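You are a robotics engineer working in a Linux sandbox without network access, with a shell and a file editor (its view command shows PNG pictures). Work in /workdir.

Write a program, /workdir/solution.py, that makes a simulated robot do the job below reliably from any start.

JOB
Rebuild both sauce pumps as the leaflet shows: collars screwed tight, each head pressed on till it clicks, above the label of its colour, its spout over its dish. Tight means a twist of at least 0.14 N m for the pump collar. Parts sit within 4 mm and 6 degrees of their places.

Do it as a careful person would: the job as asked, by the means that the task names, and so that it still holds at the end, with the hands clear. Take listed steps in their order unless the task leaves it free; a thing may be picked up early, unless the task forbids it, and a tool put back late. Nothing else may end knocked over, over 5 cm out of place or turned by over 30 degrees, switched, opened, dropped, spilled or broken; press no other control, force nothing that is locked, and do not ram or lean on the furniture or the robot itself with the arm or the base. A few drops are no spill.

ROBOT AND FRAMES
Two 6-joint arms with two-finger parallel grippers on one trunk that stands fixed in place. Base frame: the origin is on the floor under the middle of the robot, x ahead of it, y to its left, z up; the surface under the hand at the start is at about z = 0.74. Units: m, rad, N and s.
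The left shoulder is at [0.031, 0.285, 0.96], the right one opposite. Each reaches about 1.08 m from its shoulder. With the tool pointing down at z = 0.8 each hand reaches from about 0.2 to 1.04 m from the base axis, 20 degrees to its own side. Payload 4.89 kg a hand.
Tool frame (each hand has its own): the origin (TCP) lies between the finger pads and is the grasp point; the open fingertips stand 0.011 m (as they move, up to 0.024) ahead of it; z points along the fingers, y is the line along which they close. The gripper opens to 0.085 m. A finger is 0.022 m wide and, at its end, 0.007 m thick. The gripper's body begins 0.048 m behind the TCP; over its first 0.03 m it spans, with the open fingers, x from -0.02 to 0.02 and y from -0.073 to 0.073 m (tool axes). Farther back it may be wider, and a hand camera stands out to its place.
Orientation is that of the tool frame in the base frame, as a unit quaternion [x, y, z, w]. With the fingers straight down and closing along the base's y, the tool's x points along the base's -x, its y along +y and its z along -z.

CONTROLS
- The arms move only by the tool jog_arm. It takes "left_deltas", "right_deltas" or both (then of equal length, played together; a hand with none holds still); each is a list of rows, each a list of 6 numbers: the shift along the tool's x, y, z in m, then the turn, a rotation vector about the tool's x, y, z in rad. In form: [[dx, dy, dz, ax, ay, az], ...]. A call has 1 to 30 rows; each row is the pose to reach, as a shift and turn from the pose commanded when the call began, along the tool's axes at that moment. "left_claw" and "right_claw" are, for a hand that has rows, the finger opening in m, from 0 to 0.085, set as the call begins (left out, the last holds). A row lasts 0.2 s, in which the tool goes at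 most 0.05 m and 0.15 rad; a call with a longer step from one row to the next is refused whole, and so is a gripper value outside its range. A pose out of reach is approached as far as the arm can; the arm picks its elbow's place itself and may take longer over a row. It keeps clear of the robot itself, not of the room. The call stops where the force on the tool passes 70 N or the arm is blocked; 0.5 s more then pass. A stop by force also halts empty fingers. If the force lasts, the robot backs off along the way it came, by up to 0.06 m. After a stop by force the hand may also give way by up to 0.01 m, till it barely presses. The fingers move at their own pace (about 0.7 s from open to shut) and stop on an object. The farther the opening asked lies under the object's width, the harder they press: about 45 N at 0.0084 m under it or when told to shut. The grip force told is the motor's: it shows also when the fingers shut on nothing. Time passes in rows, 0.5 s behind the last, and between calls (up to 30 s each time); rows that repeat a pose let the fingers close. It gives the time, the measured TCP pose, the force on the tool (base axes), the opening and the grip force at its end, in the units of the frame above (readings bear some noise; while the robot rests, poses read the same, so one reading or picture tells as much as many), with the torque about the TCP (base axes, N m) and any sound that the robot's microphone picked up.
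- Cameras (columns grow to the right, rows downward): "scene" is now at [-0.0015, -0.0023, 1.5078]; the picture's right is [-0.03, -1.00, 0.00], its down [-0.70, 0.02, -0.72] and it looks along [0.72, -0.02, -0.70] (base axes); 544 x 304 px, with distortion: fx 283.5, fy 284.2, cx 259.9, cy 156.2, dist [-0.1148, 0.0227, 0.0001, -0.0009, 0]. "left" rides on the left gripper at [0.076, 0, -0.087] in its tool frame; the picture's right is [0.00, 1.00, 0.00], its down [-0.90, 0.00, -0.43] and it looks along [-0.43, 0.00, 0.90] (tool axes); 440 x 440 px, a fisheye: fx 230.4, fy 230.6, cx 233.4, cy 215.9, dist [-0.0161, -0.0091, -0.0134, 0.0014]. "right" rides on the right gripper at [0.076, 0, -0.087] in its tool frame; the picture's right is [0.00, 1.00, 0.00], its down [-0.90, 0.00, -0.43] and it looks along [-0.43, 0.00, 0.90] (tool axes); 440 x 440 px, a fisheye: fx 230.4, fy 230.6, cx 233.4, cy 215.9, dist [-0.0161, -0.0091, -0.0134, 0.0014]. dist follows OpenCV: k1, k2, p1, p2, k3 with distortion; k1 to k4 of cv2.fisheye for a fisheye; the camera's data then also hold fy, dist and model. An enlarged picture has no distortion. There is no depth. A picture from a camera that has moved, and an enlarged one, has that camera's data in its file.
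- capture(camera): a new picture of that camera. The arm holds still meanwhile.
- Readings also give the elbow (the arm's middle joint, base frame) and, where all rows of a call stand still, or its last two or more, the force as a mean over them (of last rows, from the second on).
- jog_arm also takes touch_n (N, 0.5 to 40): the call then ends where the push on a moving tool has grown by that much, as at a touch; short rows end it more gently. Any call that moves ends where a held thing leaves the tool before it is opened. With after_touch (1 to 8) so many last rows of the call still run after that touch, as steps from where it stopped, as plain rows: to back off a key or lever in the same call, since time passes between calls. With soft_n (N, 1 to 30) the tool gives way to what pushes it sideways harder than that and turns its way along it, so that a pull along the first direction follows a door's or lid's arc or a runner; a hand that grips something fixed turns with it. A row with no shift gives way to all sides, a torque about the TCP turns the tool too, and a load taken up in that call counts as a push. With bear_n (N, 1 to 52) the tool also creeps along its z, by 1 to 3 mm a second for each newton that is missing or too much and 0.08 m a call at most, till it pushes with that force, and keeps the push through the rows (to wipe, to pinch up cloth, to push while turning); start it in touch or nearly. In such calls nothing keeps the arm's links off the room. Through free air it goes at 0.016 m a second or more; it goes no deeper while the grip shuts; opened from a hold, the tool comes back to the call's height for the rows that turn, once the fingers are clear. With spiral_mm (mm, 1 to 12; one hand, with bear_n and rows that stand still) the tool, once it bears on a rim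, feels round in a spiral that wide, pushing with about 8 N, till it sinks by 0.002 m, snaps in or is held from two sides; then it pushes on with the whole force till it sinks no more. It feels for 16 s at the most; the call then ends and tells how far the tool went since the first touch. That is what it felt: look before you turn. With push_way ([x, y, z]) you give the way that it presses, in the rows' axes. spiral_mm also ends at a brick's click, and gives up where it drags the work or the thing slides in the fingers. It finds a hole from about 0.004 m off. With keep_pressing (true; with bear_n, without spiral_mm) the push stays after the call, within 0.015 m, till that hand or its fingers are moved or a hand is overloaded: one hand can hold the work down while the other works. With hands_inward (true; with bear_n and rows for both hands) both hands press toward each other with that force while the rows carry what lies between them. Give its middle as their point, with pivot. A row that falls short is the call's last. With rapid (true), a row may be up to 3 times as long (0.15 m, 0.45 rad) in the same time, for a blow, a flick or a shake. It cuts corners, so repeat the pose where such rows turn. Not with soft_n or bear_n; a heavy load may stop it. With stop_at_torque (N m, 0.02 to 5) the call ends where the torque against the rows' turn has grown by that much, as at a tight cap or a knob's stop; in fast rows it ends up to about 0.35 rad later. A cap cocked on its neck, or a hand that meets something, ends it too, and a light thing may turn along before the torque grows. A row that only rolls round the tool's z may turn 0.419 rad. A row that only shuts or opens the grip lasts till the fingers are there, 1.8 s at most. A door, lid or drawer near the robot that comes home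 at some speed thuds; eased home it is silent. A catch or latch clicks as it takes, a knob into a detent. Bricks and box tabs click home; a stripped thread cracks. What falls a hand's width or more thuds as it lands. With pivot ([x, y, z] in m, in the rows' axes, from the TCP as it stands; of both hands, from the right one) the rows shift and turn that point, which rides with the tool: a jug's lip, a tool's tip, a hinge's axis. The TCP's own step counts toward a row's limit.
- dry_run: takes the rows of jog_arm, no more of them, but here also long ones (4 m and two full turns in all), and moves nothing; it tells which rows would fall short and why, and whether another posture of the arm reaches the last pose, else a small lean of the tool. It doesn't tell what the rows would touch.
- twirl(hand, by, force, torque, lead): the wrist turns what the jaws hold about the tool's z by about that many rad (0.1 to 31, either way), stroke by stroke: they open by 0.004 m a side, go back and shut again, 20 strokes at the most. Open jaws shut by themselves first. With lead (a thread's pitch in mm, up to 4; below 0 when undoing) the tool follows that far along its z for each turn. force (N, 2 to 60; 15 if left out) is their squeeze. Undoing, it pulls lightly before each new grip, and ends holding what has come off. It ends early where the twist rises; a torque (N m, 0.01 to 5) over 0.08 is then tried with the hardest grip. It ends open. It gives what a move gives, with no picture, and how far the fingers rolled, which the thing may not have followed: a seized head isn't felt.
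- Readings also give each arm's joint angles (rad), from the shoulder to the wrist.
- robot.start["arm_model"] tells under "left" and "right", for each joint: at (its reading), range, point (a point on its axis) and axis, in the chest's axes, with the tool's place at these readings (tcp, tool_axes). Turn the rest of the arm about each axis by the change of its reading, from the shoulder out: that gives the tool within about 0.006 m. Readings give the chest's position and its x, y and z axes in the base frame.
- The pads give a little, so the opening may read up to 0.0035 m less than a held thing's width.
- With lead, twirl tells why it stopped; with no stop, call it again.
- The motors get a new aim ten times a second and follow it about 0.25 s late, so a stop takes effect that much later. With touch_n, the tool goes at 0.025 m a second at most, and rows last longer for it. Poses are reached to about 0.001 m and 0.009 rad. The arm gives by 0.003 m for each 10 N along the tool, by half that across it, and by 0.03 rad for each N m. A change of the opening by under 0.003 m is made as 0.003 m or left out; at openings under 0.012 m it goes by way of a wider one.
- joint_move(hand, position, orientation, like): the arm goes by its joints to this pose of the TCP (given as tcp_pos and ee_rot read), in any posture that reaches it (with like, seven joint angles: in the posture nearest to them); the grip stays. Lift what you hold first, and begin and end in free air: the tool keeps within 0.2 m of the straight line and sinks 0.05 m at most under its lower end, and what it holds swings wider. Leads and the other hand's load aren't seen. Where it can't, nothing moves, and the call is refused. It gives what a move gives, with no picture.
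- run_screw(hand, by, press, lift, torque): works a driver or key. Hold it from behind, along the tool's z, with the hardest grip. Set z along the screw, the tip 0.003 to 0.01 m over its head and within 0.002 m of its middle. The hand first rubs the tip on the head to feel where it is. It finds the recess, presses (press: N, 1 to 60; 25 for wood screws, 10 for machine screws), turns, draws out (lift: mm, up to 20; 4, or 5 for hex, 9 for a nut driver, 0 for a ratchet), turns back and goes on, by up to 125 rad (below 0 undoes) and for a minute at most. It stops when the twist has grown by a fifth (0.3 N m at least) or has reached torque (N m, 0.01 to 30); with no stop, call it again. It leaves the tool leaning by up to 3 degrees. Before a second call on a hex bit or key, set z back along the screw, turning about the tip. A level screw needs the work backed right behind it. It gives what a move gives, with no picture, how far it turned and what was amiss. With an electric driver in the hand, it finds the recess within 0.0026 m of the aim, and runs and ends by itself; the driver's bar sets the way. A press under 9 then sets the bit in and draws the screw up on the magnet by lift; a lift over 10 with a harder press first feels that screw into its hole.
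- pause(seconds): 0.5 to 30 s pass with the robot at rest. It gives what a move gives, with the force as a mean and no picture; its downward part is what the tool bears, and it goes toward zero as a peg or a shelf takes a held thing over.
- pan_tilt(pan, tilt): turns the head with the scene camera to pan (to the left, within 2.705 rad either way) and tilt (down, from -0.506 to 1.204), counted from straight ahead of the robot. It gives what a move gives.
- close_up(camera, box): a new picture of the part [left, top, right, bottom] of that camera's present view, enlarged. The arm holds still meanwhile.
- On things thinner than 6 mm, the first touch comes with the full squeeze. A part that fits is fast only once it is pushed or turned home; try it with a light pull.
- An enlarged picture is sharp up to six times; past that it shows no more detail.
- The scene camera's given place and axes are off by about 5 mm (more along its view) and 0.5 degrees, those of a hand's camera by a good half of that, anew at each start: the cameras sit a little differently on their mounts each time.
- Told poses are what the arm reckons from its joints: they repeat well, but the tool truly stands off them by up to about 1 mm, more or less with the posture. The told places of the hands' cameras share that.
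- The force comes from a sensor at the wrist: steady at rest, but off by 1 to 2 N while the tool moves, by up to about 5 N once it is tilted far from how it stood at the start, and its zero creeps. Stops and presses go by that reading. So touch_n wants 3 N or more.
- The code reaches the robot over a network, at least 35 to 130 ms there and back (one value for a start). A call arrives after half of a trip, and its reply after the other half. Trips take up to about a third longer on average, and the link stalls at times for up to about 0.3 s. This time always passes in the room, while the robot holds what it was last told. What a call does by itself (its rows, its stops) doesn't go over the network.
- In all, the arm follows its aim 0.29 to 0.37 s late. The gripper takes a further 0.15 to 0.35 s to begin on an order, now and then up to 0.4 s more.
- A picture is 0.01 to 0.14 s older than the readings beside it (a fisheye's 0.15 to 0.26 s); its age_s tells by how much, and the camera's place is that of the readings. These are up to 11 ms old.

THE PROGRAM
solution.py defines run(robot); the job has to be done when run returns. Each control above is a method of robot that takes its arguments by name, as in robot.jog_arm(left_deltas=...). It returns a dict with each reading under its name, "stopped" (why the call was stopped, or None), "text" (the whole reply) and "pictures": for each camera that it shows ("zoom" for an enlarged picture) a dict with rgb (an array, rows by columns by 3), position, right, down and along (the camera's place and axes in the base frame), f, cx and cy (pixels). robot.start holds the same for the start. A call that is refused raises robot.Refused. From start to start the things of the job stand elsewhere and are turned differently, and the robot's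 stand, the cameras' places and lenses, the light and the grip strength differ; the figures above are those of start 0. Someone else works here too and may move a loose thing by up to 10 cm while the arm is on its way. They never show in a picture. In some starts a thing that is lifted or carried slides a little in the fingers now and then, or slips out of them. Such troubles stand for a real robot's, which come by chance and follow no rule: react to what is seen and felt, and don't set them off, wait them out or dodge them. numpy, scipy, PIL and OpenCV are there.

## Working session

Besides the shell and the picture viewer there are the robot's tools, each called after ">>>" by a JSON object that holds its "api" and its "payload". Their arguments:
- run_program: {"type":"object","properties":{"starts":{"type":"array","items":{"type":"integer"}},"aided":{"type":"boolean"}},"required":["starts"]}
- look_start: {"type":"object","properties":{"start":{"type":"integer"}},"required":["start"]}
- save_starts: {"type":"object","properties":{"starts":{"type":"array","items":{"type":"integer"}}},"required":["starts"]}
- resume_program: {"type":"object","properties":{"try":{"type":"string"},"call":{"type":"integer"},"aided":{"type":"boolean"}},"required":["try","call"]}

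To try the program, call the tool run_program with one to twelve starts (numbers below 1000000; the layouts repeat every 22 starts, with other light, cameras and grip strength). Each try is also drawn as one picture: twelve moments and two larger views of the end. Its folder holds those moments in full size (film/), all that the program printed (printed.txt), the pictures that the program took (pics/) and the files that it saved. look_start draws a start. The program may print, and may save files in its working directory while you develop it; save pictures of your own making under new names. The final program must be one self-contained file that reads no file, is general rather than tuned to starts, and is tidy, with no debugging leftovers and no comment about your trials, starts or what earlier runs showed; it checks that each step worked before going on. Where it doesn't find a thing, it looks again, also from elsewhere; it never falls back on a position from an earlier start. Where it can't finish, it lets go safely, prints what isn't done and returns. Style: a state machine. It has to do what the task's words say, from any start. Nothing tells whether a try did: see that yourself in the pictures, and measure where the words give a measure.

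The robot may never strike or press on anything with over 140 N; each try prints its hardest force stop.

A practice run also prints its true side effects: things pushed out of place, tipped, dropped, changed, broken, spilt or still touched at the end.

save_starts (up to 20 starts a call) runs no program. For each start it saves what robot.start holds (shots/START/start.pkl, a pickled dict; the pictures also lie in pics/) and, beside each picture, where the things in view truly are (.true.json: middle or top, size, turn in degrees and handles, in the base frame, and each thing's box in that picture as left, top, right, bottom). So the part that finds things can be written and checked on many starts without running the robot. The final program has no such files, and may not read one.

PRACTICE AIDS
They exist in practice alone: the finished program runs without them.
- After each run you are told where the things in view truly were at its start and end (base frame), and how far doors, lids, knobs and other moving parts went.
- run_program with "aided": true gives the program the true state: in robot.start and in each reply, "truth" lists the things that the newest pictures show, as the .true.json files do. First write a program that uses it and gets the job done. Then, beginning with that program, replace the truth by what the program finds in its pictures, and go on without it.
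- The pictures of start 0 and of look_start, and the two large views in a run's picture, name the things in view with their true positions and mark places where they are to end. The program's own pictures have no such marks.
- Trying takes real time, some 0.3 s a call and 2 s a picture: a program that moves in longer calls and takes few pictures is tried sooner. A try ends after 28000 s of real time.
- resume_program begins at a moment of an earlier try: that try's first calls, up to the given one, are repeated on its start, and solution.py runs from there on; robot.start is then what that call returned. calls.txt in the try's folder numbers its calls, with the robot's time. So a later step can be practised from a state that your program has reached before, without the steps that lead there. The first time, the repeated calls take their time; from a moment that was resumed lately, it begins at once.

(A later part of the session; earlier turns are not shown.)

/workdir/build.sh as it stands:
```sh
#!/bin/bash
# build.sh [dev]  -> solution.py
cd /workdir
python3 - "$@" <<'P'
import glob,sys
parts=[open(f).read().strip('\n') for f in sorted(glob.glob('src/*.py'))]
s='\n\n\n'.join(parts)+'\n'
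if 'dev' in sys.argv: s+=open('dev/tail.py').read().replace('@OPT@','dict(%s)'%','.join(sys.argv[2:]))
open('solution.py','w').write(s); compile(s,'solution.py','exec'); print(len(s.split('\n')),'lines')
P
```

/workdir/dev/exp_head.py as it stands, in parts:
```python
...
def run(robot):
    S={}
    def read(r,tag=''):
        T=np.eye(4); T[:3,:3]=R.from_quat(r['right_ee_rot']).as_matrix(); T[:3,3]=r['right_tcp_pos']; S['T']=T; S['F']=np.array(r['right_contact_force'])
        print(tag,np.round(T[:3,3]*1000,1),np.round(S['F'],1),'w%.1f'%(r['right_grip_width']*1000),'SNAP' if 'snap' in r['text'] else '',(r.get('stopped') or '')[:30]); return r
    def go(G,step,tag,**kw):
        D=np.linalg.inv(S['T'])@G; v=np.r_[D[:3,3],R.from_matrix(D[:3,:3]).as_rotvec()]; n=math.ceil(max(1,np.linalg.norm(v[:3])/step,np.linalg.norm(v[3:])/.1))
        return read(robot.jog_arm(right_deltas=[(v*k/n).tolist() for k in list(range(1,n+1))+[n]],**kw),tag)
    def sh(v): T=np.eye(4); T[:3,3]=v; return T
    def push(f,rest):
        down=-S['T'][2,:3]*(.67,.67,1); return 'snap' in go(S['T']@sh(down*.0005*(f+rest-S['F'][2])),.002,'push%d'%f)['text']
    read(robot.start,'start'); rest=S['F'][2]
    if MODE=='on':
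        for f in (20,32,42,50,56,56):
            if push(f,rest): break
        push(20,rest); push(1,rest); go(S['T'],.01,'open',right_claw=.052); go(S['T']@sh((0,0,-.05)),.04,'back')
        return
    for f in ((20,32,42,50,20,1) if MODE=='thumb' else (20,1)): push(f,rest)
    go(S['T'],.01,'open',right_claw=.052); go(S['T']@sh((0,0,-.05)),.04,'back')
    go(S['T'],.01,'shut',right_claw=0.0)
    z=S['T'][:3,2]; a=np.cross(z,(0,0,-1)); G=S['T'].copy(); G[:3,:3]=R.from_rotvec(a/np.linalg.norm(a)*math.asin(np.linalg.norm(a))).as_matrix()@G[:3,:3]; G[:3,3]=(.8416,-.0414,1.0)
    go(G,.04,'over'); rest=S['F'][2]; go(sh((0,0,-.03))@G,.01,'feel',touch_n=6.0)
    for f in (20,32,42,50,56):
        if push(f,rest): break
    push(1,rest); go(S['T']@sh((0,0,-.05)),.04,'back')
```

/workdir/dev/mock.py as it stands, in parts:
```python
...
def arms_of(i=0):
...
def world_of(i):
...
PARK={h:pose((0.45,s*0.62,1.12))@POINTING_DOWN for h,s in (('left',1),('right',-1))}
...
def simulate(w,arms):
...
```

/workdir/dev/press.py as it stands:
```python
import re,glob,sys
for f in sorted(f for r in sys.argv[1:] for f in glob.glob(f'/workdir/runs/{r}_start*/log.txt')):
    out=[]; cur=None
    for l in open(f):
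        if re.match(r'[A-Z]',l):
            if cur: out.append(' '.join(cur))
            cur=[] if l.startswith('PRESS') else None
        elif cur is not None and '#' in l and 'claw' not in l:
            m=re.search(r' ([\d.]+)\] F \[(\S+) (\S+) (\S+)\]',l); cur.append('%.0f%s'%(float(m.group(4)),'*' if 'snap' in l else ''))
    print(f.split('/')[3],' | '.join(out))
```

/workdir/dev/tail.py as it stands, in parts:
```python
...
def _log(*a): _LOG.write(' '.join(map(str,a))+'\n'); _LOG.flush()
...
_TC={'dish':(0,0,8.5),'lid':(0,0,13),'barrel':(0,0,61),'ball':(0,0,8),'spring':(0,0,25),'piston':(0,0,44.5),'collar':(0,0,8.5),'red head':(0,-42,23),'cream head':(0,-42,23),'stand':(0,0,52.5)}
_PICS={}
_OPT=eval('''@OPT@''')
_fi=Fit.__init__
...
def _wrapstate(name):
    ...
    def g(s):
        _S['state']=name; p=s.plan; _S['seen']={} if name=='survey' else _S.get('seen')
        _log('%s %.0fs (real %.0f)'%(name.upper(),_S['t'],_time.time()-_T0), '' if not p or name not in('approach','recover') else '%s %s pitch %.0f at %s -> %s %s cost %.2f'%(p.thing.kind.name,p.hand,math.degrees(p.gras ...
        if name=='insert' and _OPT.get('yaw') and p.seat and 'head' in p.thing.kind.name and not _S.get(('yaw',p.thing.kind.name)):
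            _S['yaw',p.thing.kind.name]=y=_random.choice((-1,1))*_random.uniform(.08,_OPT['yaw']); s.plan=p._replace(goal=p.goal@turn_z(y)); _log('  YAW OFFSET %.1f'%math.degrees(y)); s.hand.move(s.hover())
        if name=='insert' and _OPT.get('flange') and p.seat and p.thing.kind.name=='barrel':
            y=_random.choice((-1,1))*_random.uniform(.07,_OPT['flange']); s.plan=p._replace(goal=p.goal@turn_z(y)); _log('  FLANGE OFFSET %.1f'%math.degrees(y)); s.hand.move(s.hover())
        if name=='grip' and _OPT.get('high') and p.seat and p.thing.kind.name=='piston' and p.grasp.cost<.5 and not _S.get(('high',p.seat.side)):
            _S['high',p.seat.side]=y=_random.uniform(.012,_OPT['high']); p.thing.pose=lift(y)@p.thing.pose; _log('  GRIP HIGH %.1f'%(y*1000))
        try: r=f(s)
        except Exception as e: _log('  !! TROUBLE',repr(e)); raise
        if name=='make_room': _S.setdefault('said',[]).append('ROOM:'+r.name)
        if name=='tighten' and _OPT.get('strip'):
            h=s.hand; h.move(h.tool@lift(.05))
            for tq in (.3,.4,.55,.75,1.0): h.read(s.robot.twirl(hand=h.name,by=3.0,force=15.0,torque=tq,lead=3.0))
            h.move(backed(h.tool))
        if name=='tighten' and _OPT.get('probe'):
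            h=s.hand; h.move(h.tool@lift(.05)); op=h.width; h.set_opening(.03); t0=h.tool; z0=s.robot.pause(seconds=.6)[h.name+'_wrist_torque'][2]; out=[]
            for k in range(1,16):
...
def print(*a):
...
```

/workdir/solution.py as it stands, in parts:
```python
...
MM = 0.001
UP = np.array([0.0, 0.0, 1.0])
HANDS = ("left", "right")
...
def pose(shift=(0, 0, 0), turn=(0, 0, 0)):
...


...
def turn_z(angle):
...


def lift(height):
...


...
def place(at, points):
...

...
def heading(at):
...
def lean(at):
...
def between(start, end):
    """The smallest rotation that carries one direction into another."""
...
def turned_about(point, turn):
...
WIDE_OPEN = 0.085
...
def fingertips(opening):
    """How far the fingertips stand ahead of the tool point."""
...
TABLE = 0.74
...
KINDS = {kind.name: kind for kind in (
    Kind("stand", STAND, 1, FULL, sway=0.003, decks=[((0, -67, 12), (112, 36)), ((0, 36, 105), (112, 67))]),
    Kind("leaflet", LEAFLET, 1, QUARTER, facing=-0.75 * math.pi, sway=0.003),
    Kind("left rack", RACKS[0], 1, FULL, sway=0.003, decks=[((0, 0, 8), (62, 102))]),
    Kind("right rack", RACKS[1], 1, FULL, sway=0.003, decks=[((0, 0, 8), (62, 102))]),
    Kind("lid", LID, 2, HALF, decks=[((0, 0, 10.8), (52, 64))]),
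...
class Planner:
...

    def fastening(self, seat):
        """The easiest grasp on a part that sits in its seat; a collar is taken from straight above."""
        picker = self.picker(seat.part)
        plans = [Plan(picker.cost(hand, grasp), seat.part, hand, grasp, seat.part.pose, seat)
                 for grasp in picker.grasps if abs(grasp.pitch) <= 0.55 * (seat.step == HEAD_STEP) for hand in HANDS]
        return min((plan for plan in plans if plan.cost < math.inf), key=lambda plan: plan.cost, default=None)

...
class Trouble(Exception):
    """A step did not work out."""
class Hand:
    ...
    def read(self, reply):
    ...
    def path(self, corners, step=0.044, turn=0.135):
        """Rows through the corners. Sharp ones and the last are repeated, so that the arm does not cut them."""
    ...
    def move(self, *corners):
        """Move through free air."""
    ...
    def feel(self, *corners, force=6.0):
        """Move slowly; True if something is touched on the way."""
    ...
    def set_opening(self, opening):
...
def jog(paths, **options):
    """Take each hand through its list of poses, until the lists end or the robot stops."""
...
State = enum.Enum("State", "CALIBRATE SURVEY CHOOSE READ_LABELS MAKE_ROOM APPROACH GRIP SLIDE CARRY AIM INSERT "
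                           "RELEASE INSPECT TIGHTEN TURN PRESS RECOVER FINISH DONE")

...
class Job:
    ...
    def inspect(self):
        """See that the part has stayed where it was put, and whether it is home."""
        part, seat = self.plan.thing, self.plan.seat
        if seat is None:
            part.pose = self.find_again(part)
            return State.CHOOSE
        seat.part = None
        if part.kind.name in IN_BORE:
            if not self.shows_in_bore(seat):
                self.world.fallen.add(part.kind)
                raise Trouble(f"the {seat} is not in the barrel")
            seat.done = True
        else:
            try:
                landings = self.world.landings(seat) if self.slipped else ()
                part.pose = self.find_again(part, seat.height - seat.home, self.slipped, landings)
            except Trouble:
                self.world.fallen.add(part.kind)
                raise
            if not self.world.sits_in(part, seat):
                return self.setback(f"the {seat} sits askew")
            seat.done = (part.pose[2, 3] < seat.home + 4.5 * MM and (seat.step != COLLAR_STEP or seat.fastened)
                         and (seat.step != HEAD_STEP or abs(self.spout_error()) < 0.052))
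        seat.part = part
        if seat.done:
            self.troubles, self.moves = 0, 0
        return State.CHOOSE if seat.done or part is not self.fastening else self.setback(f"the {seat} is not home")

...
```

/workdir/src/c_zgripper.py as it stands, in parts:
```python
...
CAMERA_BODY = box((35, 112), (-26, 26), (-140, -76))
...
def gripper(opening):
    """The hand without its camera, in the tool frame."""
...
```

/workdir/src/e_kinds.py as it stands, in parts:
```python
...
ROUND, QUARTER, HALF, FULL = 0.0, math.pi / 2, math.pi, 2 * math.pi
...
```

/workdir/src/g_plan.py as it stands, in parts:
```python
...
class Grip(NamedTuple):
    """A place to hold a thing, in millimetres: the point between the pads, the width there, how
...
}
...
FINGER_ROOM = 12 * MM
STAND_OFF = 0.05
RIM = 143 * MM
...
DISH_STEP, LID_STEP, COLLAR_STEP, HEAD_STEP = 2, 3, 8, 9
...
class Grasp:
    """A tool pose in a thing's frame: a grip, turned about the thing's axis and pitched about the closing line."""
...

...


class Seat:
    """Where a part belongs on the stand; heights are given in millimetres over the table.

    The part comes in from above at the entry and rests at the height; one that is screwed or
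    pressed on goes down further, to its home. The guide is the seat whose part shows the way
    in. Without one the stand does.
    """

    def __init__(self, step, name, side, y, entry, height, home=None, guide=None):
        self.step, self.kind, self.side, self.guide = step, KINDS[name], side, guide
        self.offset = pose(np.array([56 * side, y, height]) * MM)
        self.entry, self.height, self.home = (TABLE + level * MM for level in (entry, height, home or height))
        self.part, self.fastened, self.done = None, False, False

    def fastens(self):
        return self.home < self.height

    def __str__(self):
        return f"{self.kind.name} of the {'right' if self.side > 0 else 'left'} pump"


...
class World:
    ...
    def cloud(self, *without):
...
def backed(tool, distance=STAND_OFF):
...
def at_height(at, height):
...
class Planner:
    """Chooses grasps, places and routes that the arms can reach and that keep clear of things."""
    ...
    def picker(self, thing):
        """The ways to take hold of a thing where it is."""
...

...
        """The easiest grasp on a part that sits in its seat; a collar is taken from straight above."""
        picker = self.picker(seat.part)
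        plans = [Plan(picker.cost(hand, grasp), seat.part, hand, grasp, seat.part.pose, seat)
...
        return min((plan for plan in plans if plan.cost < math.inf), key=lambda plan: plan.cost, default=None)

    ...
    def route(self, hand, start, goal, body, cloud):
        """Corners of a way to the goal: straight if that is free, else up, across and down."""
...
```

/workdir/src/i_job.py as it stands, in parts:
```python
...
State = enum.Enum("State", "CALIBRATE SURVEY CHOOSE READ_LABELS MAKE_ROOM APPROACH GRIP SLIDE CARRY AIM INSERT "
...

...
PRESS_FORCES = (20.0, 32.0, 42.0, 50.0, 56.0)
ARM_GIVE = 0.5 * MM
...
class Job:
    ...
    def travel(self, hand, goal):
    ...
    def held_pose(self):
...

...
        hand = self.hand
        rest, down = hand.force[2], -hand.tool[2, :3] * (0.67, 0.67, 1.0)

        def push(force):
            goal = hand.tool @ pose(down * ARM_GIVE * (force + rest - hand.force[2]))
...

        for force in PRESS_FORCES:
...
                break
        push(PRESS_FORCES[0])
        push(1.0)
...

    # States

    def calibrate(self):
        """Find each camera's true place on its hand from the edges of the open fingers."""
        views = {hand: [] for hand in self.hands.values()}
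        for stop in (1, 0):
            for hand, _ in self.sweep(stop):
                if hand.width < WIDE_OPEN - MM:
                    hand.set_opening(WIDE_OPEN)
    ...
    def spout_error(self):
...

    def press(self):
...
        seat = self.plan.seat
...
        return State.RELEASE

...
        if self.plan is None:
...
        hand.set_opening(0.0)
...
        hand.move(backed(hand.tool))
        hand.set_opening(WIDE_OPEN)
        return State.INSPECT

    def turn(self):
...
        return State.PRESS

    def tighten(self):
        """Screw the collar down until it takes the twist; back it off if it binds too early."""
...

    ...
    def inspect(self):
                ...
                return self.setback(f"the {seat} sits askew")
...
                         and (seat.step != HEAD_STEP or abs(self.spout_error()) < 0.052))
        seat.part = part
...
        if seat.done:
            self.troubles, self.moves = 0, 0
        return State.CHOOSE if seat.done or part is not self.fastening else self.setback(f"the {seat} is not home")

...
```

```bash
cd /workdir && head -5 solution.py && diff -r src bak/src14; cp bak/solution_v3.py solution.py; ls runs | tail -4
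python3 - <<'E'
p='src/i_job.py'; s=open(p).read()
def rep(a,b):
    global s
    assert s.count(a)==1,a
    s=s.replace(a,b)
rep('"RELEASE INSPECT TIGHTEN TURN PRESS RECOVER FINISH DONE")','"RELEASE INSPECT TIGHTEN TURN PRESS THUMB RECOVER FINISH DONE")')
old=s[s.index("    def press(self):"):s.index("    def tighten(self):")]
rep(old,'''    def press(self):
        """Push the head down its rod with the fingers that hold it."""
        seat = self.plan.seat
        seat.fastened = self.push_home(seat.home + MM)
        return State.RELEASE

    def thumb(self):
        """Push with the shut fingertips on top of a head that gave no click. It clicks now, or was home already."""
        seat, head = self.plan.seat, self.plan.thing
        head.pose = pose((*head.pose[:2, 3], seat.height)) @ turn_z(heading(head.pose))
        self.plan = self.planner.fastening(seat, thumbs(head.kind))
        if self.plan is None:
            raise Trouble(f"there is no way to press on the {seat}")
        hand, tool = self.hand, head.pose @ self.plan.grasp.tool
        hand.set_opening(0.0)
        self.travel(hand, backed(tool))
        if not hand.feel(tool, lift(-0.016) @ tool):
            raise Trouble(f"the {seat} is not under the fingertips")
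        self.push_home(TABLE)
        seat.fastened, head.pose = True, at_height(head.pose, seat.home)
        hand.move(backed(hand.tool))
        hand.set_opening(WIDE_OPEN)
        return State.INSPECT

    def turn(self):
        """Set a head that is on its rod upright, with the spout over the dish."""
        head = self.plan.thing.pose
        turn = turn_z(self.spout_error()) @ between(head[:3, 2], UP)
        self.hand.move(turned_about(head[:3, 3], turn) @ self.hand.tool)
        return State.PRESS

''')
rep('''    # States

''','''    def push_home(self, lowest):
        """Push straight down, harder by stages, until the head clicks or is down to a level; True if it clicked."""
        hand = self.hand
        rest, down = hand.force[2], -hand.tool[2, :3] * (0.67, 0.67, 1.0)

        def push(force):
            goal = hand.tool @ pose(down * ARM_GIVE * (force + rest - hand.force[2]))
            return "snap" in jog({hand: hand.path([goal], 2 * MM)})["text"]

        for force in PRESS_FORCES:
            clicked = push(force)
            if clicked or self.held_pose()[2, 3] < lowest:
                break
        push(PRESS_FORCES[0])
        push(1.0)
        return clicked

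    # States

''')
rep('''            seat.done = (part.pose[2, 3] < seat.home + 4.5 * MM and (seat.step != COLLAR_STEP or seat.fastened)
                         and (seat.step != HEAD_STEP or abs(self.spout_error()) < 0.052))
        seat.part = part
        if seat.done:
''','''            seat.done = (part.pose[2, 3] < seat.home + 4.5 * MM and lean(part.pose) < 0.09
                         and (seat.fastened or not seat.fastens())
                         and (seat.step != HEAD_STEP or abs(self.spout_error()) < 0.052))
        seat.part = part
        if seat.step == HEAD_STEP and not seat.fastened:
            return State.THUMB
        if seat.done:
''')
open(p,'w').write(s)
p='src/g_plan.py'; s=open(p).read()
rep('''FINGER_ROOM = 12 * MM
''','''THUMB = Grip((0, 0, 49), 0, 0)
FINGER_ROOM = 12 * MM
''')
rep('''class Seat:
''','''def thumbs(kind):
    """Poses that hold the shut fingertips, or else their lowest edge, just over the middle of a head's top."""
    return [Grasp(kind, THUMB, spin, pitch, 0, -11 * np.sign(pitch))
            for spin in THUMB.spins for pitch in (0.0, 0.17, -0.17, 0.35, -0.35, 0.52, -0.52)]


class Seat:
''')
rep('''    def fastening(self, seat):
''','''    def fastening(self, seat, offered=None):
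''')
rep('''                 for grasp in picker.grasps if abs(grasp.pitch) <= 0.55 * (seat.step == HEAD_STEP) for hand in HANDS]
''','''                 for grasp in offered or picker.grasps for hand in HANDS
                 if abs(grasp.pitch) <= 0.55 * (seat.step == HEAD_STEP)]
''')
open(p,'w').write(s)
E
cd dev; OMP_NUM_THREADS=1 python3 - <<'E'
from lib import *
for g in thumbs(KINDS['red head'])[:7]:
    T=g.tool; e=place(T,[(x*MM,0,fingertips(0)) for x in (-11,11)])
    print(g.pitch,g.fits,'%.2f'%g.cost,e[e[:,2].argmin()]*1000)
E
cat mock.py | head -70
```

```text
import numpy as np, math
from scipy.spatial.transform import Rotation as R
MODE='thumb'
def run(robot):
    S={}
diff -r src/i_job.py bak/src14/i_job.py
259,261c259
<             guesses = [pose(hand.mount[:3, 2] * depth) for depth in np.arange(-14, 15, 7) * MM]
<             rough = max((Fit(OPEN_PADS, guess, views[hand], (*shifts, 0.005, 0.005, 0.005), guess @ hand.mount,
<                              reach=10 * MM) for guess in guesses), key=lambda fit: fit.match)
---
>             rough = Fit(OPEN_PADS, np.eye(4), views[hand], (*shifts, 0.005, 0.005, 0.005), hand.mount, reach=10 * MM)
263c261
<             if fine.match < 2 * GOOD_MATCH:
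---
>             if fine.match < GOOD_MATCH:
035_start117
036_start115
036_start116
037_start115
0.0 True 0.00 [11.  0. 49.]
0.17 False 0.82 [21.68  0.   45.28]
-0.17 False 0.82 [-21.68   0.    45.28]
0.35 False 1.11 [20.67  0.   41.46]
-0.35 False 1.11 [-20.67   0.    41.46]
0.52 False 1.38 [19.09  0.   38.07]
-0.52 False 1.38 [-19.09   0.    38.07]
from lib import *
def arms_of(i=0):
    st=pickle.load(open(f'/workdir/shots/{i}/start.pkl','rb'))
    return {h:Arm(st['arm_model'][h],np.array(st['chest position'])) for h in HANDS}
def world_of(i):
    K=pickle.load(open(f'/workdir/dev/det_{i}.pkl','rb'))[1]; w=World(); w.things=[Thing(KINDS[n],T,s) for n,T,s in K]
    c=(w.things[2].pose[:2,3]+w.things[3].pose[:2,3])/2
    w.seats[-1].kind=KINDS['red head']
    w.top=c+np.array([[-0.22,-0.65],[0.48,-0.65],[0.48,0.65],[-0.22,0.65]]); return w
PARK={h:pose((0.45,s*0.62,1.12))@POINTING_DOWN for h,s in (('left',1),('right',-1))}
STAT=[]
def carried(P,w,h,g,th,tool,hover):
    body=gripper(g.width)+CAMERA_BODY+th.shape.solids.moved(inverse(g.tool)); t0=time.time(); up=P.lift_off(h,tool,body,w.cloud(th))
    way=P.low_route(h,up,hover,body,w.cloud(th)); STAT.append(time.time()-t0)
    return '' if way else '~' if P.route(h,up,hover,body,w.cloud(th)) else '!carry'
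def simulate(w,arms):
    P=Planner(w,arms); out=[]; at=dict(PARK); last=None
    for step in range(45):
        open_=[s for s in w.seats if not s.part]
        if not open_: return out,True
        t0=time.time()
        p=P.stand_move() if not w.seated() and not P.works_at(w.stand.pose) else P.next_move([s for s in open_ if s.step==open_[0].step])
        dt=time.time()-t0
        if not p: out.append('NOPLAN:'+open_[0].kind.name+('' if P.works_at(w.stand.pose) else '(stand)')); return out,False
        h,g,th=p.hand,p.grasp,p.thing; tag=''
        if last and last!=h:
            if not P.route(last,at[last],PARK[last],gripper(.06)+CAMERA_BODY,w.cloud()): tag+='!park'
            at[last]=PARK[last]
        last=h; tool=th.pose@g.tool
        if not P.route(h,at[h],backed(tool),gripper(g.opening)+CAMERA_BODY,w.cloud()): tag+='!go'
        if th is w.stand:
            out.append('STAND%s%.0f/%.0f'%(h[0],*(p.goal[:2,3]-th.pose[:2,3])*1000)+'p%.0f'%math.degrees(g.pitch)+tag); w.move_stand(p.goal); at[h]=backed(p.goal@g.tool); continue
        hover=at_height(p.goal,p.seat.entry+0.012)@g.tool if p.seat else lift(.035)@p.goal@g.tool
        tag+=carried(P,w,h,g,th,tool,hover)
        th.pose=p.goal; end=p.goal@g.tool
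        if p.seat: p.seat.part=th; end=lift(let_go_height(p.seat,p.goal,end,g.width)-p.goal[2,3])@end
        at[h]=backed(end)
        out.append((th.kind.name[:4] if p.seat else '>'+th.kind.name[:4].upper())+h[0]+('%.0f'%math.degrees(g.pitch) if g.pitch else '')+tag+('(%.0fs)'%(time.time()-t0) if time.time()-t0>4 else ''))
    return out,False
if __name__=='__main__':
    arms=arms_of()
    for i in map(int,sys.argv[1:]):
        t0=time.time(); out,ok=simulate(world_of(i),arms); print(i,'OK' if ok else 'FAIL','%.0fs'%(time.time()-t0),' '.join(out),'low %.1f/%.1f'%(np.mean(STAT),max(STAT)),flush=True)
```

```bash
cd /workdir && sed -i 's/0, -11 \* np.sign(pitch))/0, 11 * np.sign(pitch))/' src/g_plan.py && cat > dev/thumbmock.py <<'E'
from mock import *
arms=arms_of()
for i in map(int,sys.argv[1:]):
    w=world_of(i); out,ok=simulate(w,arms); P=Planner(w,arms); res=[]
    for s in w.seats[-2:]:
        if not s.part: res.append('none'); continue
        t0=time.time(); p=P.fastening(s,thumbs(s.kind))
        res.append('NO' if not p else '%s p%.0f c%.2f %.1fs route %s'%(p.hand,math.degrees(p.grasp.pitch),p.cost,time.time()-t0,bool(P.route(p.hand,PARK[p.hand],backed(s.part.pose@p.grasp.tool),gripper(0.)+CAMERA_BODY,w.cloud()))))
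    print(i,ok,res,flush=True)
E
cd dev; (OMP_NUM_THREADS=1 python3 thumbmock.py 0 1 2 3 4 5 6 7 8 9 10 > /tmp/c1.txt & OMP_NUM_THREADS=1 python3 thumbmock.py 11 12 13 14 15 16 17 18 19 20 21 > /tmp/c2.txt; wait); cat /tmp/c1.txt /tmp/c2.txt
```

```text
0 True ['right p0 c0.00 0.3s route True', 'left p0 c0.00 0.3s route True']
1 True ['right p0 c0.32 0.2s route True', 'right p0 c0.05 0.2s route True']
2 True ['right p0 c0.00 0.3s route True', 'left p0 c0.00 0.3s route True']
3 True ['right p-10 c0.92 0.2s route True', 'right p0 c0.25 0.2s route True']
4 True ['left p0 c0.01 0.2s route True', 'left p-10 c0.92 0.2s route True']
5 True ['left p-10 c0.88 0.1s route True', 'right p-10 c0.92 0.1s route True']
6 True ['left p-10 c0.83 0.2s route True', 'right p-10 c0.91 0.2s route True']
7 True ['left p-10 c0.93 0.2s route True', 'right p-10 c0.85 0.2s route True']
8 True ['left p0 c0.01 0.3s route True', 'left p-10 c0.92 0.2s route True']
9 True ['left p0 c0.00 0.3s route True', 'left p0 c0.00 0.3s route True']
10 True ['right p0 c0.00 0.3s route True', 'left p0 c0.00 0.4s route True']
11 True ['right p-10 c0.88 0.2s route True', 'right p0 c0.10 0.2s route True']
12 True ['right p0 c0.00 0.3s route True', 'right p-10 c0.92 0.2s route True']
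13 True ['left p0 c0.00 0.3s route True', 'left p0 c0.00 0.3s route True']
14 True ['right p0 c0.00 0.3s route True', 'right p-10 c0.92 0.1s route True']
15 True ['left p0 c0.00 0.3s route True', 'left p-10 c0.91 0.2s route True']
16 True ['right p0 c0.19 0.2s route True', 'right p0 c0.00 0.4s route True']
17 True ['left p-10 c0.82 0.2s route True', 'right p-10 c0.92 0.2s route True']
18 True ['left p-10 c0.84 0.2s route True', 'left p0 c0.00 0.5s route True']
19 True ['right p-10 c0.86 0.2s route True', 'right p0 c0.00 0.4s route True']Traceback (most recent call last):
  File "/workdir/dev/thumbmock.py", line 4, in <module>
    w=world_of(i); out,ok=simulate(w,arms); P=Planner(w,arms); res=[]
  File "/workdir/dev/mock.py", line 6, in world_of
    K=pickle.load(open(f'/workdir/dev/det_{i}.pkl','rb'))[1]; w=World(); w.things=[Thing(KINDS[n],T,s) for n,T,s in K]
                  ~~~~^^^^^^^^^^^^^^^^^^^^^^^^^^^^^^^^^^
FileNotFoundError: [Errno 2] No such file or directory: '/workdir/dev/det_20.pkl'
```

```bash
cd /workdir && sed -e "s/@MODE@/light/" -e "s/else (20,1))/else ())/" dev/exp_head.py > solution.py; grep -n "MODE" solution.py
```

```text
3:MODE='light'
16:    if MODE=='on':
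21:    for f in ((20,32,42,50,20,1) if MODE=='thumb' else ()): push(f,rest)
```

>>> {"api": "resume_program", "payload": {"try": "036_start115", "call": 341}}

```text
start 115: the program ran to its end; ended at 815 s after 11 calls; force stops 0; side effects: none; picture: runs/038_start115/film.png
truly, at the start (base frame, m): twin pump stand middle [0.828, 0.036, 0.792], turned -97.0 degrees; pump lid middle [0.86, 0.28, 0.753], turned -89.0 degrees; pump barrel middle [0.948, 0.421, 0.801], turned 97.0 degrees; valve ball middle [0.983, 0.522, 0.748], turned 175.0 degrees; pump spring middle [0.689, 0.295, 0.765], turned 103.0 degrees; pump piston middle [0.82, 0.533, 0.749], turned -3.0 degrees; drip dish middle [0.637, 0.124, 0.748], turned 142.0 degrees; pump lid middle [1.02, -0.244, 0.753], turned -74.0 degrees; pump barrel middle [0.77, -0.13, 0.801], turned 10.0 degrees; valve ball middle [0.932, -0.382, 0.748], turned 91.0 degrees; pump spring middle [0.842, -0.247, 0.773], turned -58.0 degrees; pump piston middle [0.624, -0.229, 0.785], turned -27.0 degrees; drip dish middle [0.761, -0.219, 0.748], turned 34.0 degrees; pump collar middle [0.743, 0.233, 0.748], turned -162.0 degrees; cream pump head middle [0.631, 0.392, 0.763], turned -21.0 degrees; pump collar middle [0.647, -0.008, 0.748], turned 41.0 degrees
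truly, at the end (base frame, m): twin pump stand middle [0.81, 0.017, 0.792], turned -96.0 degrees; pump lid middle [0.852, 0.069, 0.851], turned -97.0 degrees; pump barrel middle [0.841, -0.042, 0.822], turned 83.0 degrees; pump piston middle [0.841, -0.042, 0.879], turned -78.0 degrees; drip dish middle [0.75, 0.079, 0.76], turned -74.0 degrees; pump lid middle [0.841, -0.042, 0.851], turned -97.0 degrees; pump barrel middle [0.852, 0.07, 0.822], turned 83.0 degrees; pump piston middle [0.853, 0.069, 0.879], turned -7.0 degrees; drip dish middle [0.739, -0.032, 0.76], turned -77.0 degrees; pump collar middle [0.852, 0.07, 0.879], turned -18.0 degrees; cream pump head middle [0.631, 0.392, 0.763], turned -21.0 degrees; pump collar middle [0.841, -0.042, 0.879], turned 170.0 degrees; red pump head middle [0.799, -0.038, 0.932], turned -95.0 degrees; leaflet middle [1.092, 0.136, 0.873], turned -95.0 degrees
start [838.9 -40.5 970.9] [-0.4 -0.2  1.4] w39.5  stopped in row 6 (right hand):
open [838.9 -40.5 970.9] [ 0.  -0.2  1. ] w52.4  
back [ 831.   -37.3 1020.5] [-0.2 -0.4  0.4] w52.4  
shut [ 831.2  -37.5 1020.1] [-0.4 -0.4  0.1] w0.0  
over [ 841.8  -41.3 1000.2] [-0.6  0.   0.7] w0.0  
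feel [841.2 -41.3 988. ] [ 0.2 -0.2  1.5] w0.0  stopped in row 3 (right hand):
push20 [841.1 -41.4 987.8] [ 0.3 -0.8 16.4] w0.0  
push32 [841.  -41.1 985.7] [-0.1 -0.7 25.7] w0.0  
push42 [841.3 -41.  983.8] [-1.  -0.9 38.5] w0.0  
push50 [841.3 -41.3 979.6] [-0.6 -0.4 42.4] w0.0 SNAP 
push1 [842.3 -41.4 980.2] [ 0.1 -0.3  7.4] w0.0  
back [ 841.1  -41.6 1025.5] [-0.1  0.4  0.1] w0.0
```

```bash
cd /workdir && python3 - <<'E'
p='dev/tail.py'; s=open(p).read()
a="        try: r=f(s)\n"
s=s.replace(a,'''        globals()['PRESS_FORCES']=_FORCES
        if name=='press' and _OPT.get('weak') and not _S.get(('weak',p.seat.side)):
            _S['weak',p.seat.side]=1
            if _random.random()<.5:
                globals()['PRESS_FORCES']=_FORCES[:1] if _random.random()<.5 else (10.0,); _log('  WEAK PRESS')
            else:
                a=_random.uniform(0,FULL); t=_random.uniform(.08,.13); _log('  COCKED %.1f at %.0f'%(math.degrees(t),math.degrees(a)))
                jog({s.hand:s.hand.path([turned_about(place(s.held_pose(),(0,0,.005)),pose(turn=(t*math.cos(a),t*math.sin(a),0)))@s.hand.tool],.002,.03)})
        if name=='thumb': _S.setdefault('said',[]).append('THUMB')
'''+a)
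s=s.replace("_PICS={}\n","_PICS={}; _FORCES=PRESS_FORCES\n")
open(p,'w').write(s)
E
./build.sh dev && awk 'length>120' src/*.py | head
```

```text
2463 lines
```

>>> {"api": "run_program", "payload": {"starts": [115,116]}}

```text
start 115: the program ran to its end; ended at 1005 s after 460 calls; force stops 1, the hardest at 74 N; side effects: none; picture: runs/039_start115/film.png
truly, at the start (base frame, m): twin pump stand middle [0.828, 0.036, 0.792], turned -97.0 degrees; pump lid middle [0.86, 0.28, 0.753], turned -89.0 degrees; pump barrel middle [0.948, 0.421, 0.801], turned 97.0 degrees; valve ball middle [0.983, 0.522, 0.748], turned 175.0 degrees; pump spring middle [0.689, 0.295, 0.765], turned 103.0 degrees; pump piston middle [0.82, 0.533, 0.749], turned -3.0 degrees; drip dish middle [0.637, 0.124, 0.748], turned 142.0 degrees; pump lid middle [1.02, -0.244, 0.753], turned -74.0 degrees; pump barrel middle [0.77, -0.13, 0.801], turned 10.0 degrees; valve ball middle [0.932, -0.382, 0.748], turned 91.0 degrees; pump spring middle [0.842, -0.247, 0.773], turned -58.0 degrees; pump piston middle [0.624, -0.229, 0.785], turned -27.0 degrees; drip dish middle [0.761, -0.219, 0.748], turned 34.0 degrees; pump collar middle [0.743, 0.233, 0.748], turned -162.0 degrees; cream pump head middle [0.631, 0.392, 0.763], turned -21.0 degrees; pump collar middle [0.647, -0.008, 0.748], turned 41.0 degrees
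truly, at the end (base frame, m): twin pump stand middle [0.803, 0.038, 0.792], turned -95.0 degrees; pump lid middle [0.844, 0.091, 0.851], turned 84.0 degrees; pump barrel middle [0.844, 0.09, 0.822], turned 85.0 degrees; pump spring middle [0.845, 0.09, 0.81], turned 77.0 degrees; pump piston middle [0.836, -0.022, 0.879], turned -83.0 degrees; drip dish middle [0.742, 0.099, 0.76], turned -74.0 degrees; pump lid middle [0.835, -0.021, 0.851], turned -96.0 degrees; pump barrel middle [0.835, -0.022, 0.822], turned -8.0 degrees; valve ball middle [0.836, -0.021, 0.775], turned 104.0 degrees; pump spring middle [0.835, -0.023, 0.81], turned -80.0 degrees; pump piston middle [0.844, 0.09, 0.879], turned -47.0 degrees; drip dish middle [0.733, -0.013, 0.76], turned -76.0 degrees; pump collar middle [0.844, 0.09, 0.879], turned -18.0 degrees; cream pump head middle [0.802, 0.093, 0.932], turned -94.0 degrees; pump collar middle [0.835, -0.022, 0.879], turned 155.0 degrees; red pump head middle [0.794, -0.019, 0.933], turned -94.0 degrees
Both pumps are rebuilt.
stand is not where it was.; there is no way to fit dish of left 
sim 1005 s, real 1090 s, 460 calls, 177 pics

start 116: the program ran to its end; ended at 1209 s after 536 calls; force stops 0; side effects: none; picture: runs/039_start116/film.png
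truly, at the start (base frame, m): twin pump stand middle [0.843, 0.04, 0.792], turned -95.0 degrees; pump lid middle [0.85, 0.27, 0.753], turned -96.0 degrees; pump barrel middle [0.627, 0.08, 0.801], turned -60.0 degrees; valve ball middle [0.633, 0.179, 0.748], turned -90.0 degrees; pump spring middle [1.077, 0.211, 0.765], turned -66.0 degrees; pump piston middle [0.76, 0.519, 0.784], turned 174.0 degrees; drip dish middle [0.573, 0.256, 0.748], turned 60.0 degrees; pump lid middle [0.962, -0.182, 0.753], turned -6.0 degrees; pump barrel middle [0.626, -0.262, 0.801], turned -27.0 degrees; valve ball middle [0.648, -0.119, 0.748], turned 63.0 degrees; pump spring middle [1.039, -0.344, 0.765], turned 40.0 degrees; pump piston middle [0.934, -0.417, 0.785], turned 172.0 degrees; drip dish middle [0.638, -0.008, 0.748], turned -115.0 degrees; pump collar middle [0.67, 0.285, 0.748], turned -41.0 degrees; cream pump head middle [0.621, 0.399, 0.753], turned -85.0 degrees; pump collar middle [0.86, -0.125, 0.748], turned -162.0 degrees
truly, at the end (base frame, m): twin pump stand middle [0.807, 0.031, 0.792], turned -95.0 degrees; pump lid middle [0.848, 0.084, 0.851], turned 84.0 degrees; pump barrel middle [0.848, 0.083, 0.822], turned -5.0 degrees; valve ball middle [0.837, -0.029, 0.775], turned -89.0 degrees; pump spring middle [0.838, -0.03, 0.81], turned -128.0 degrees; pump piston middle [0.849, 0.083, 0.879], turned 140.0 degrees; drip dish middle [0.737, -0.02, 0.76], turned -170.0 degrees; pump lid middle [0.838, -0.028, 0.851], turned 85.0 degrees; pump barrel middle [0.838, -0.029, 0.822], turned -96.0 degrees; valve ball middle [0.849, 0.084, 0.775], turned 75.0 degrees; pump spring middle [0.849, 0.083, 0.81], turned 80.0 degrees; pump piston middle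 [0.838, -0.029, 0.879], turned -144.0 degrees; drip dish middle [0.746, 0.092, 0.76], turned 16.0 degrees; pump collar middle [0.848, 0.083, 0.879], turned 44.0 degrees; cream pump head middle [0.807, 0.086, 0.933], turned -95.0 degrees; pump collar middle [0.838, -0.029, 0.879], turned -16.0 degrees
Both pumps are rebuilt.
SLIP red head x2; SLIP cream head
sim 1209 s, real 1236 s, 536 calls, 206 pics
```

```bash
cd /workdir && grep -n -E "passed|blocked|force on the tool (pass|reach|went|rose)|SETBACK|TROUBLE" runs/039_start115/log.txt | cut -c1-220 | head; grep -n "stopped in" runs/039_start115/log.txt | grep -v touch_n | cut -c1-220; sed -n 1,60p runs/039_start115/log.txt | cut -c1-190
```

```text
28:  !! TROUBLE Trouble('the stand is not where it was')
29:  ?? SETBACK the stand is not where it was.
37:  !! TROUBLE Trouble('there is no way to fit the dish of the left pump')
38:  ?? SETBACK there is no way to fit the dish of the left pump.
165:      #195 328s jog_a r n14 {'touch_n': 6.0} [735.1 -11.8 780.0] F [-4.1 -1.0 3.8] T [0.02 0.05 0.00] w49.8/41 stopped in row 14 (right hand): the force on the tool passed 
CALIBRATE 0s (real 0) 
    fit0 pads [2, 3, 7, 8] m0.71 n304 d [4.5 0.3 10.1] [0.0 -0.0 -0.2] at [1.5 4.7 -743.6] 
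    fit1 pads [2, 3, 7, 8] m0.73 n304 d [4.5 0.2 3.2] [0.0 0.0 -0.3] at [1.5 4.6 -743.5] 
    fit2 pads [2, 3, 7, 8] m0.72 n304 d [4.5 0.2 -3.8] [-0.0 0.0 -0.2] at [1.5 4.7 -743.6] 
    fit3 pads [2, 3, 7, 8] m0.73 n304 d [4.5 0.1 -10.8] [-0.0 0.0 -0.2] at [1.4 4.7 -743.5] 
    fit4 pads [2, 3, 7, 8] m0.14 n304 d [4.5 -6.2 -4.2] [0.1 0.1 -0.1] at [1.4 4.7 -728.4] 
    fit5 pads [2, 3, 7, 8] m0.73 n304 d [-0.0 -0.0 -0.0] [0.0 -0.0 -0.0] at [1.5 4.6 -743.6] 
    fit6 pads [4, 5, 9, 10] m0.17 n304 d [-0.0 2.6 11.7] [0.0 0.0 0.0] at [-1.3 0.0 -743.2] 
    fit7 pads [4, 5, 9, 10] m0.24 n304 d [-0.0 3.1 3.4] [-0.0 0.0 0.0] at [-1.3 0.0 -744.6] 
    fit8 pads [4, 5, 9, 10] m0.74 n304 d [-0.0 -1.1 5.7] [0.1 0.0 -0.0] at [-1.3 -0.0 -734.2] 
    fit9 pads [4, 5, 9, 10] m0.75 n304 d [0.0 -1.1 -1.2] [0.1 -0.0 0.0] at [-1.3 0.0 -734.2] 
    fit10 pads [4, 5, 9, 10] m0.75 n304 d [0.0 -1.2 -8.2] [0.1 -0.0 -0.0] at [-1.3 -0.0 -734.2] 
    fit11 pads [4, 5, 9, 10] m0.74 n304 d [0.1 0.0 -0.0] [-0.0 0.2 0.0] at [-1.3 0.0 -734.2] 
SURVEY 4s (real 7) 
  found: piston [822 532 749] 0.45 lying | true: 
CHOOSE 18s (real 35) 
APPROACH 18s (real 35) stand left pitch 0 at [830 36 740] -> None [810 16 740] cost 0.25
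      #35 33s jog_a l n1 {'left_claw': 0.032} [870.6 620.2 1064.8] F [-1.1 1.0 0.7] T [-0.11 -0.13 -0.05] w31.9/0  
      #36 38s jog_a r n18  [452.5 -622.1 1119.1] F [0.1 0.3 -0.1] T [-0.04 0.00 0.00] w85.1/0  
      #37 41s jog_a l n16  [841.3 35.2 896.0] F [0.1 -0.1 -0.2] T [0.01 0.01 -0.01] w31.9/0  
    fit12 stand [38] m0.02 n203 d [1.7 -1.5 0.1] [0.0 0.0 -0.4] at [831.4 34.9 0.0] 
      #39 44s jog_a l n11  [796.3 62.2 1065.7] F [0.0 0.5 -0.1] T [-0.06 -0.01 -0.03] w31.9/0  
    fit13 stand [38, 40] m0.04 n447 d [7.6 -0.9 -0.0] [0.0 0.0 -0.8] at [837.4 35.6 -0.1] 
    fit14 stand [40] m0.06 n246 d [7.3 -1.8 0.7] [0.0 0.0 0.4] at [837.1 34.6 0.6] 
      #41 46s jog_a l n5  [843.2 156.6 1059.3] F [0.1 0.7 -0.1] T [-0.08 0.00 -0.02] w31.9/0  
    fit15 stand [38, 40, 42] m0.04 n708 d [9.5 -1.4 0.2] [0.0 0.0 -0.8] at [839.3 35.0 0.1] 
    fit16 stand [42] m0.03 n264 d [8.7 -3.8 0.4] [0.0 0.0 -2.5] at [838.4 32.6 0.3] 
  !! TROUBLE Trouble('the stand is not where it was')
  ?? SETBACK the stand is not where it was.
RECOVER 46s (real 50) stand left pitch 0 at [830 36 740] -> None [810 16 740] cost 0.25
      #43 48s pause r n0 {'seconds': 1.0} [452.7 -622.6 1119.2] F [0.2 -0.1 0.3] T [0.02 0.02 0.00] w85.1/0  
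      #44 49s jog_a l n1 {'left_claw': 0.032} [843.2 156.4 1059.3] F [0.1 0.7 0.0] T [-0.08 -0.01 -0.02] w31.9/0  
SURVEY 49s (real 51) 
  found: piston [820 532 750] 0.47 lying; barrel [703 -306 765] 0.34 lying | true: 
CHOOSE 68s (real 83) 
MAKE_ROOM 68s (real 83) 
  !! TROUBLE Trouble('there is no way to fit the dish of the left pump')
  ?? SETBACK there is no way to fit the dish of the left pump.
RECOVER 68s (real 83) 
SURVEY 68s (real 83) 
  found: piston [820 532 750] 0.56 lying | true: 
CHOOSE 121s (real 134) 
APPROACH 121s (real 135) stand left pitch -10 at [860 89 740] -> None [800 39 740] cost 0.39
      #102 142s jog_a l n9  [859.8 89.9 895.4] F [-0.4 0.5 0.1] T [-0.06 -0.06 0.00] w31.9/0  
    fit17 stand [103] m0.53 n206 d [0.6 -0.5 -0.6] [-0.0 -0.0 0.2] at [860.9 88.2 -0.2] 
GRIP 142s (real 144) 
      #104 145s jog_a l n8 {'touch_n': 6.0} [868.6 87.5 845.9] F [-0.8 0.4 0.3] T [-0.06 -0.10 0.00] w31.9/0  
      #105 147s jog_a l n1 {'left_claw': 0.01} [868.6 87.5 846.0] F [-0.9 0.0 0.1] T [0.03 -0.26 -0.04] w20.1/40  
SLIDE 147s (real 147) 
      #106 150s jog_a l n12  [805.5 37.5 840.4] F [3.2 7.2 -3.3] T [-0.09 -0.21 0.42] w20.1/40  
      #107 151s jog_a l n1 {'left_claw': 0.032} [805.5 37.6 840.4] F [-0.3 0.7 0.0] T [-0.08 -0.05 -0.02] w31.5/0  
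      #108 153s jog_a l n4  [796.4 35.4 895.1] F [-0.6 0.2 0.1] T [-0.02 -0.09 -0.02] w31.5/0  
      #109 154s jog_a l n3  [796.4 37.6 890.0] F [-0.6 0.6 0.0] T [-0.08 -0.09 -0.01] w31.5/0  
SURVEY 154s (real 153) 
  found: piston [821 532 750] 0.53 lying | true: 
CHOOSE 206s (real 210) 
READ_LABELS 206s (real 210) 
      #147 226s jog_a l n6  [723.3 50.9 1001.9] F [-0.3 0.3 -0.3] T [-0.03 -0.04 0.00] w31.5/0  
    fit18 stand [148] m0.48 n211 d [0.2 0.2 -0.5] [0.0 -0.0 0.2] at [803.8 38.3 -0.1] 
CHOOSE 226s (real 221) 
```

```bash
cd /workdir && python3 dev/press.py 039; grep -n "pads" runs/039_start11[56]/log.txt | cut -c1-150; head -12 runs/036_start115/log.txt | cut -c1-190
```

```text
039_start115 13 21* 21 4 | 13 25 33* 23 7
039_start116 13 21* 21 5 | 14 26 33* 22 4
runs/039_start115/log.txt:2:    fit0 pads [2, 3, 7, 8] m0.71 n304 d [4.5 0.3 10.1] [0.0 -0.0 -0.2] at [1.5 4.7 -743.6] 
runs/039_start115/log.txt:3:    fit1 pads [2, 3, 7, 8] m0.73 n304 d [4.5 0.2 3.2] [0.0 0.0 -0.3] at [1.5 4.6 -743.5] 
runs/039_start115/log.txt:4:    fit2 pads [2, 3, 7, 8] m0.72 n304 d [4.5 0.2 -3.8] [-0.0 0.0 -0.2] at [1.5 4.7 -743.6] 
runs/039_start115/log.txt:5:    fit3 pads [2, 3, 7, 8] m0.73 n304 d [4.5 0.1 -10.8] [-0.0 0.0 -0.2] at [1.4 4.7 -743.5] 
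runs/039_start115/log.txt:6:    fit4 pads [2, 3, 7, 8] m0.14 n304 d [4.5 -6.2 -4.2] [0.1 0.1 -0.1] at [1.4 4.7 -728.4] 
runs/039_start115/log.txt:7:    fit5 pads [2, 3, 7, 8] m0.73 n304 d [-0.0 -0.0 -0.0] [0.0 -0.0 -0.0] at [1.5 4.6 -743.6] 
runs/039_start115/log.txt:8:    fit6 pads [4, 5, 9, 10] m0.17 n304 d [-0.0 2.6 11.7] [0.0 0.0 0.0] at [-1.3 0.0 -743.2] 
runs/039_start115/log.txt:9:    fit7 pads [4, 5, 9, 10] m0.24 n304 d [-0.0 3.1 3.4] [-0.0 0.0 0.0] at [-1.3 0.0 -744.6] 
runs/039_start115/log.txt:10:    fit8 pads [4, 5, 9, 10] m0.74 n304 d [-0.0 -1.1 5.7] [0.1 0.0 -0.0] at [-1.3 -0.0 -734.2] 
runs/039_start115/log.txt:11:    fit9 pads [4, 5, 9, 10] m0.75 n304 d [0.0 -1.1 -1.2] [0.1 -0.0 0.0] at [-1.3 0.0 -734.2] 
runs/039_start115/log.txt:12:    fit10 pads [4, 5, 9, 10] m0.75 n304 d [0.0 -1.2 -8.2] [0.1 -0.0 -0.0] at [-1.3 -0.0 -734.2] 
runs/039_start115/log.txt:13:    fit11 pads [4, 5, 9, 10] m0.74 n304 d [0.1 0.0 -0.0] [-0.0 0.2 0.0] at [-1.3 0.0 -734.2] 
runs/039_start116/log.txt:2:    fit0 pads [2, 3, 7, 8] m0.29 n304 d [0.3 2.7 9.2] [-0.1 0.0 0.0] at [-0.4 0.2 -745.5] 
runs/039_start116/log.txt:3:    fit1 pads [2, 3, 7, 8] m0.29 n304 d [0.2 2.7 2.2] [-0.1 0.0 -0.0] at [-0.5 0.2 -745.6] 
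runs/039_start116/log.txt:4:    fit2 pads [2, 3, 7, 8] m0.75 n304 d [0.1 -1.6 4.5] [0.0 0.0 -0.0] at [-0.5 0.2 -735.2] 
runs/039_start116/log.txt:5:    fit3 pads [2, 3, 7, 8] m0.74 n304 d [0.2 -1.6 -2.4] [0.0 0.0 -0.0] at [-0.5 0.2 -735.2] 
runs/039_start116/log.txt:6:    fit4 pads [2, 3, 7, 8] m0.75 n304 d [0.1 -1.6 -9.4] [0.0 0.0 -0.0] at [-0.5 0.2 -735.1] 
runs/039_start116/log.txt:7:    fit5 pads [2, 3, 7, 8] m0.75 n304 d [0.0 -0.0 0.0] [-0.1 0.0 -0.1] at [-0.5 0.2 -735.2] 
runs/039_start116/log.txt:8:    fit6 pads [4, 5, 9, 10] m0.16 n304 d [-0.4 7.1 7.3] [-0.1 0.0 0.0] at [-3.7 -0.4 -749.3] 
runs/039_start116/log.txt:9:    fit7 pads [4, 5, 9, 10] m0.23 n304 d [-0.4 3.9 7.3] [-0.1 -0.0 0.0] at [-3.7 -0.4 -741.5] 
runs/039_start116/log.txt:10:    fit8 pads [4, 5, 9, 10] m0.24 n304 d [-0.4 3.8 0.5] [-0.1 -0.0 0.1] at [-3.7 -0.4 -741.3] 
runs/039_start116/log.txt:11:    fit9 pads [4, 5, 9, 10] m0.73 n304 d [-0.4 -0.3 2.6] [0.1 -0.0 0.1] at [-3.7 -0.4 -731.1] 
runs/039_start116/log.txt:12:    fit10 pads [4, 5, 9, 10] m0.73 n304 d [-0.4 -0.3 -4.4] [0.1 -0.0 0.0] at [-3.7 -0.4 -731.1] 
runs/039_start116/log.txt:13:    fit11 pads [4, 5, 9, 10] m0.74 n304 d [0.0 0.0 0.0] [0.0 0.2 0.0] at [-3.7 -0.4 -731.1] 
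CALIBRATE 0s (real 0) 
    fit0 pads [2, 3, 7, 8] m0.72 n304 d [4.5 0.2 -3.8] [-0.0 0.0 -0.2] at [1.5 4.7 -743.6] 
    fit1 pads [2, 3, 7, 8] m0.74 n304 d [-0.0 -0.0 0.0] [0.0 0.0 -0.0] at [1.4 4.6 -743.5] 
    fit2 pads [4, 5, 9, 10] m0.74 n304 d [-0.0 -1.1 5.7] [0.1 0.0 -0.0] at [-1.3 -0.0 -734.2] 
    fit3 pads [4, 5, 9, 10] m0.73 n304 d [0.0 0.0 0.0] [-0.0 0.2 0.0] at [-1.3 -0.0 -734.2] 
SURVEY 4s (real 6) 
  found: red head [719 -250 771] 0.56 FALSE; piston [822 532 749] 0.48 lying | true: pump piston [820 533 749] tilt 94
CHOOSE 18s (real 33) 
APPROACH 18s (real 34) stand left pitch 0 at [829 36 740] -> None [809 16 740] cost 0.24
      #35 33s jog_a l n1 {'left_claw': 0.032} [870.6 620.0 1064.9] F [-1.3 0.7 0.9] T [-0.09 -0.14 -0.03] w31.9/0  
      #36 37s jog_a r n18  [450.9 -621.3 1118.9] F [-0.1 0.3 0.2] T [-0.04 -0.01 0.00] w85.1/0  
      #37 41s jog_a l n16  [839.8 35.1 896.9] F [0.2 0.3 -0.4] T [-0.04 0.02 0.00] w31.9/0  
```

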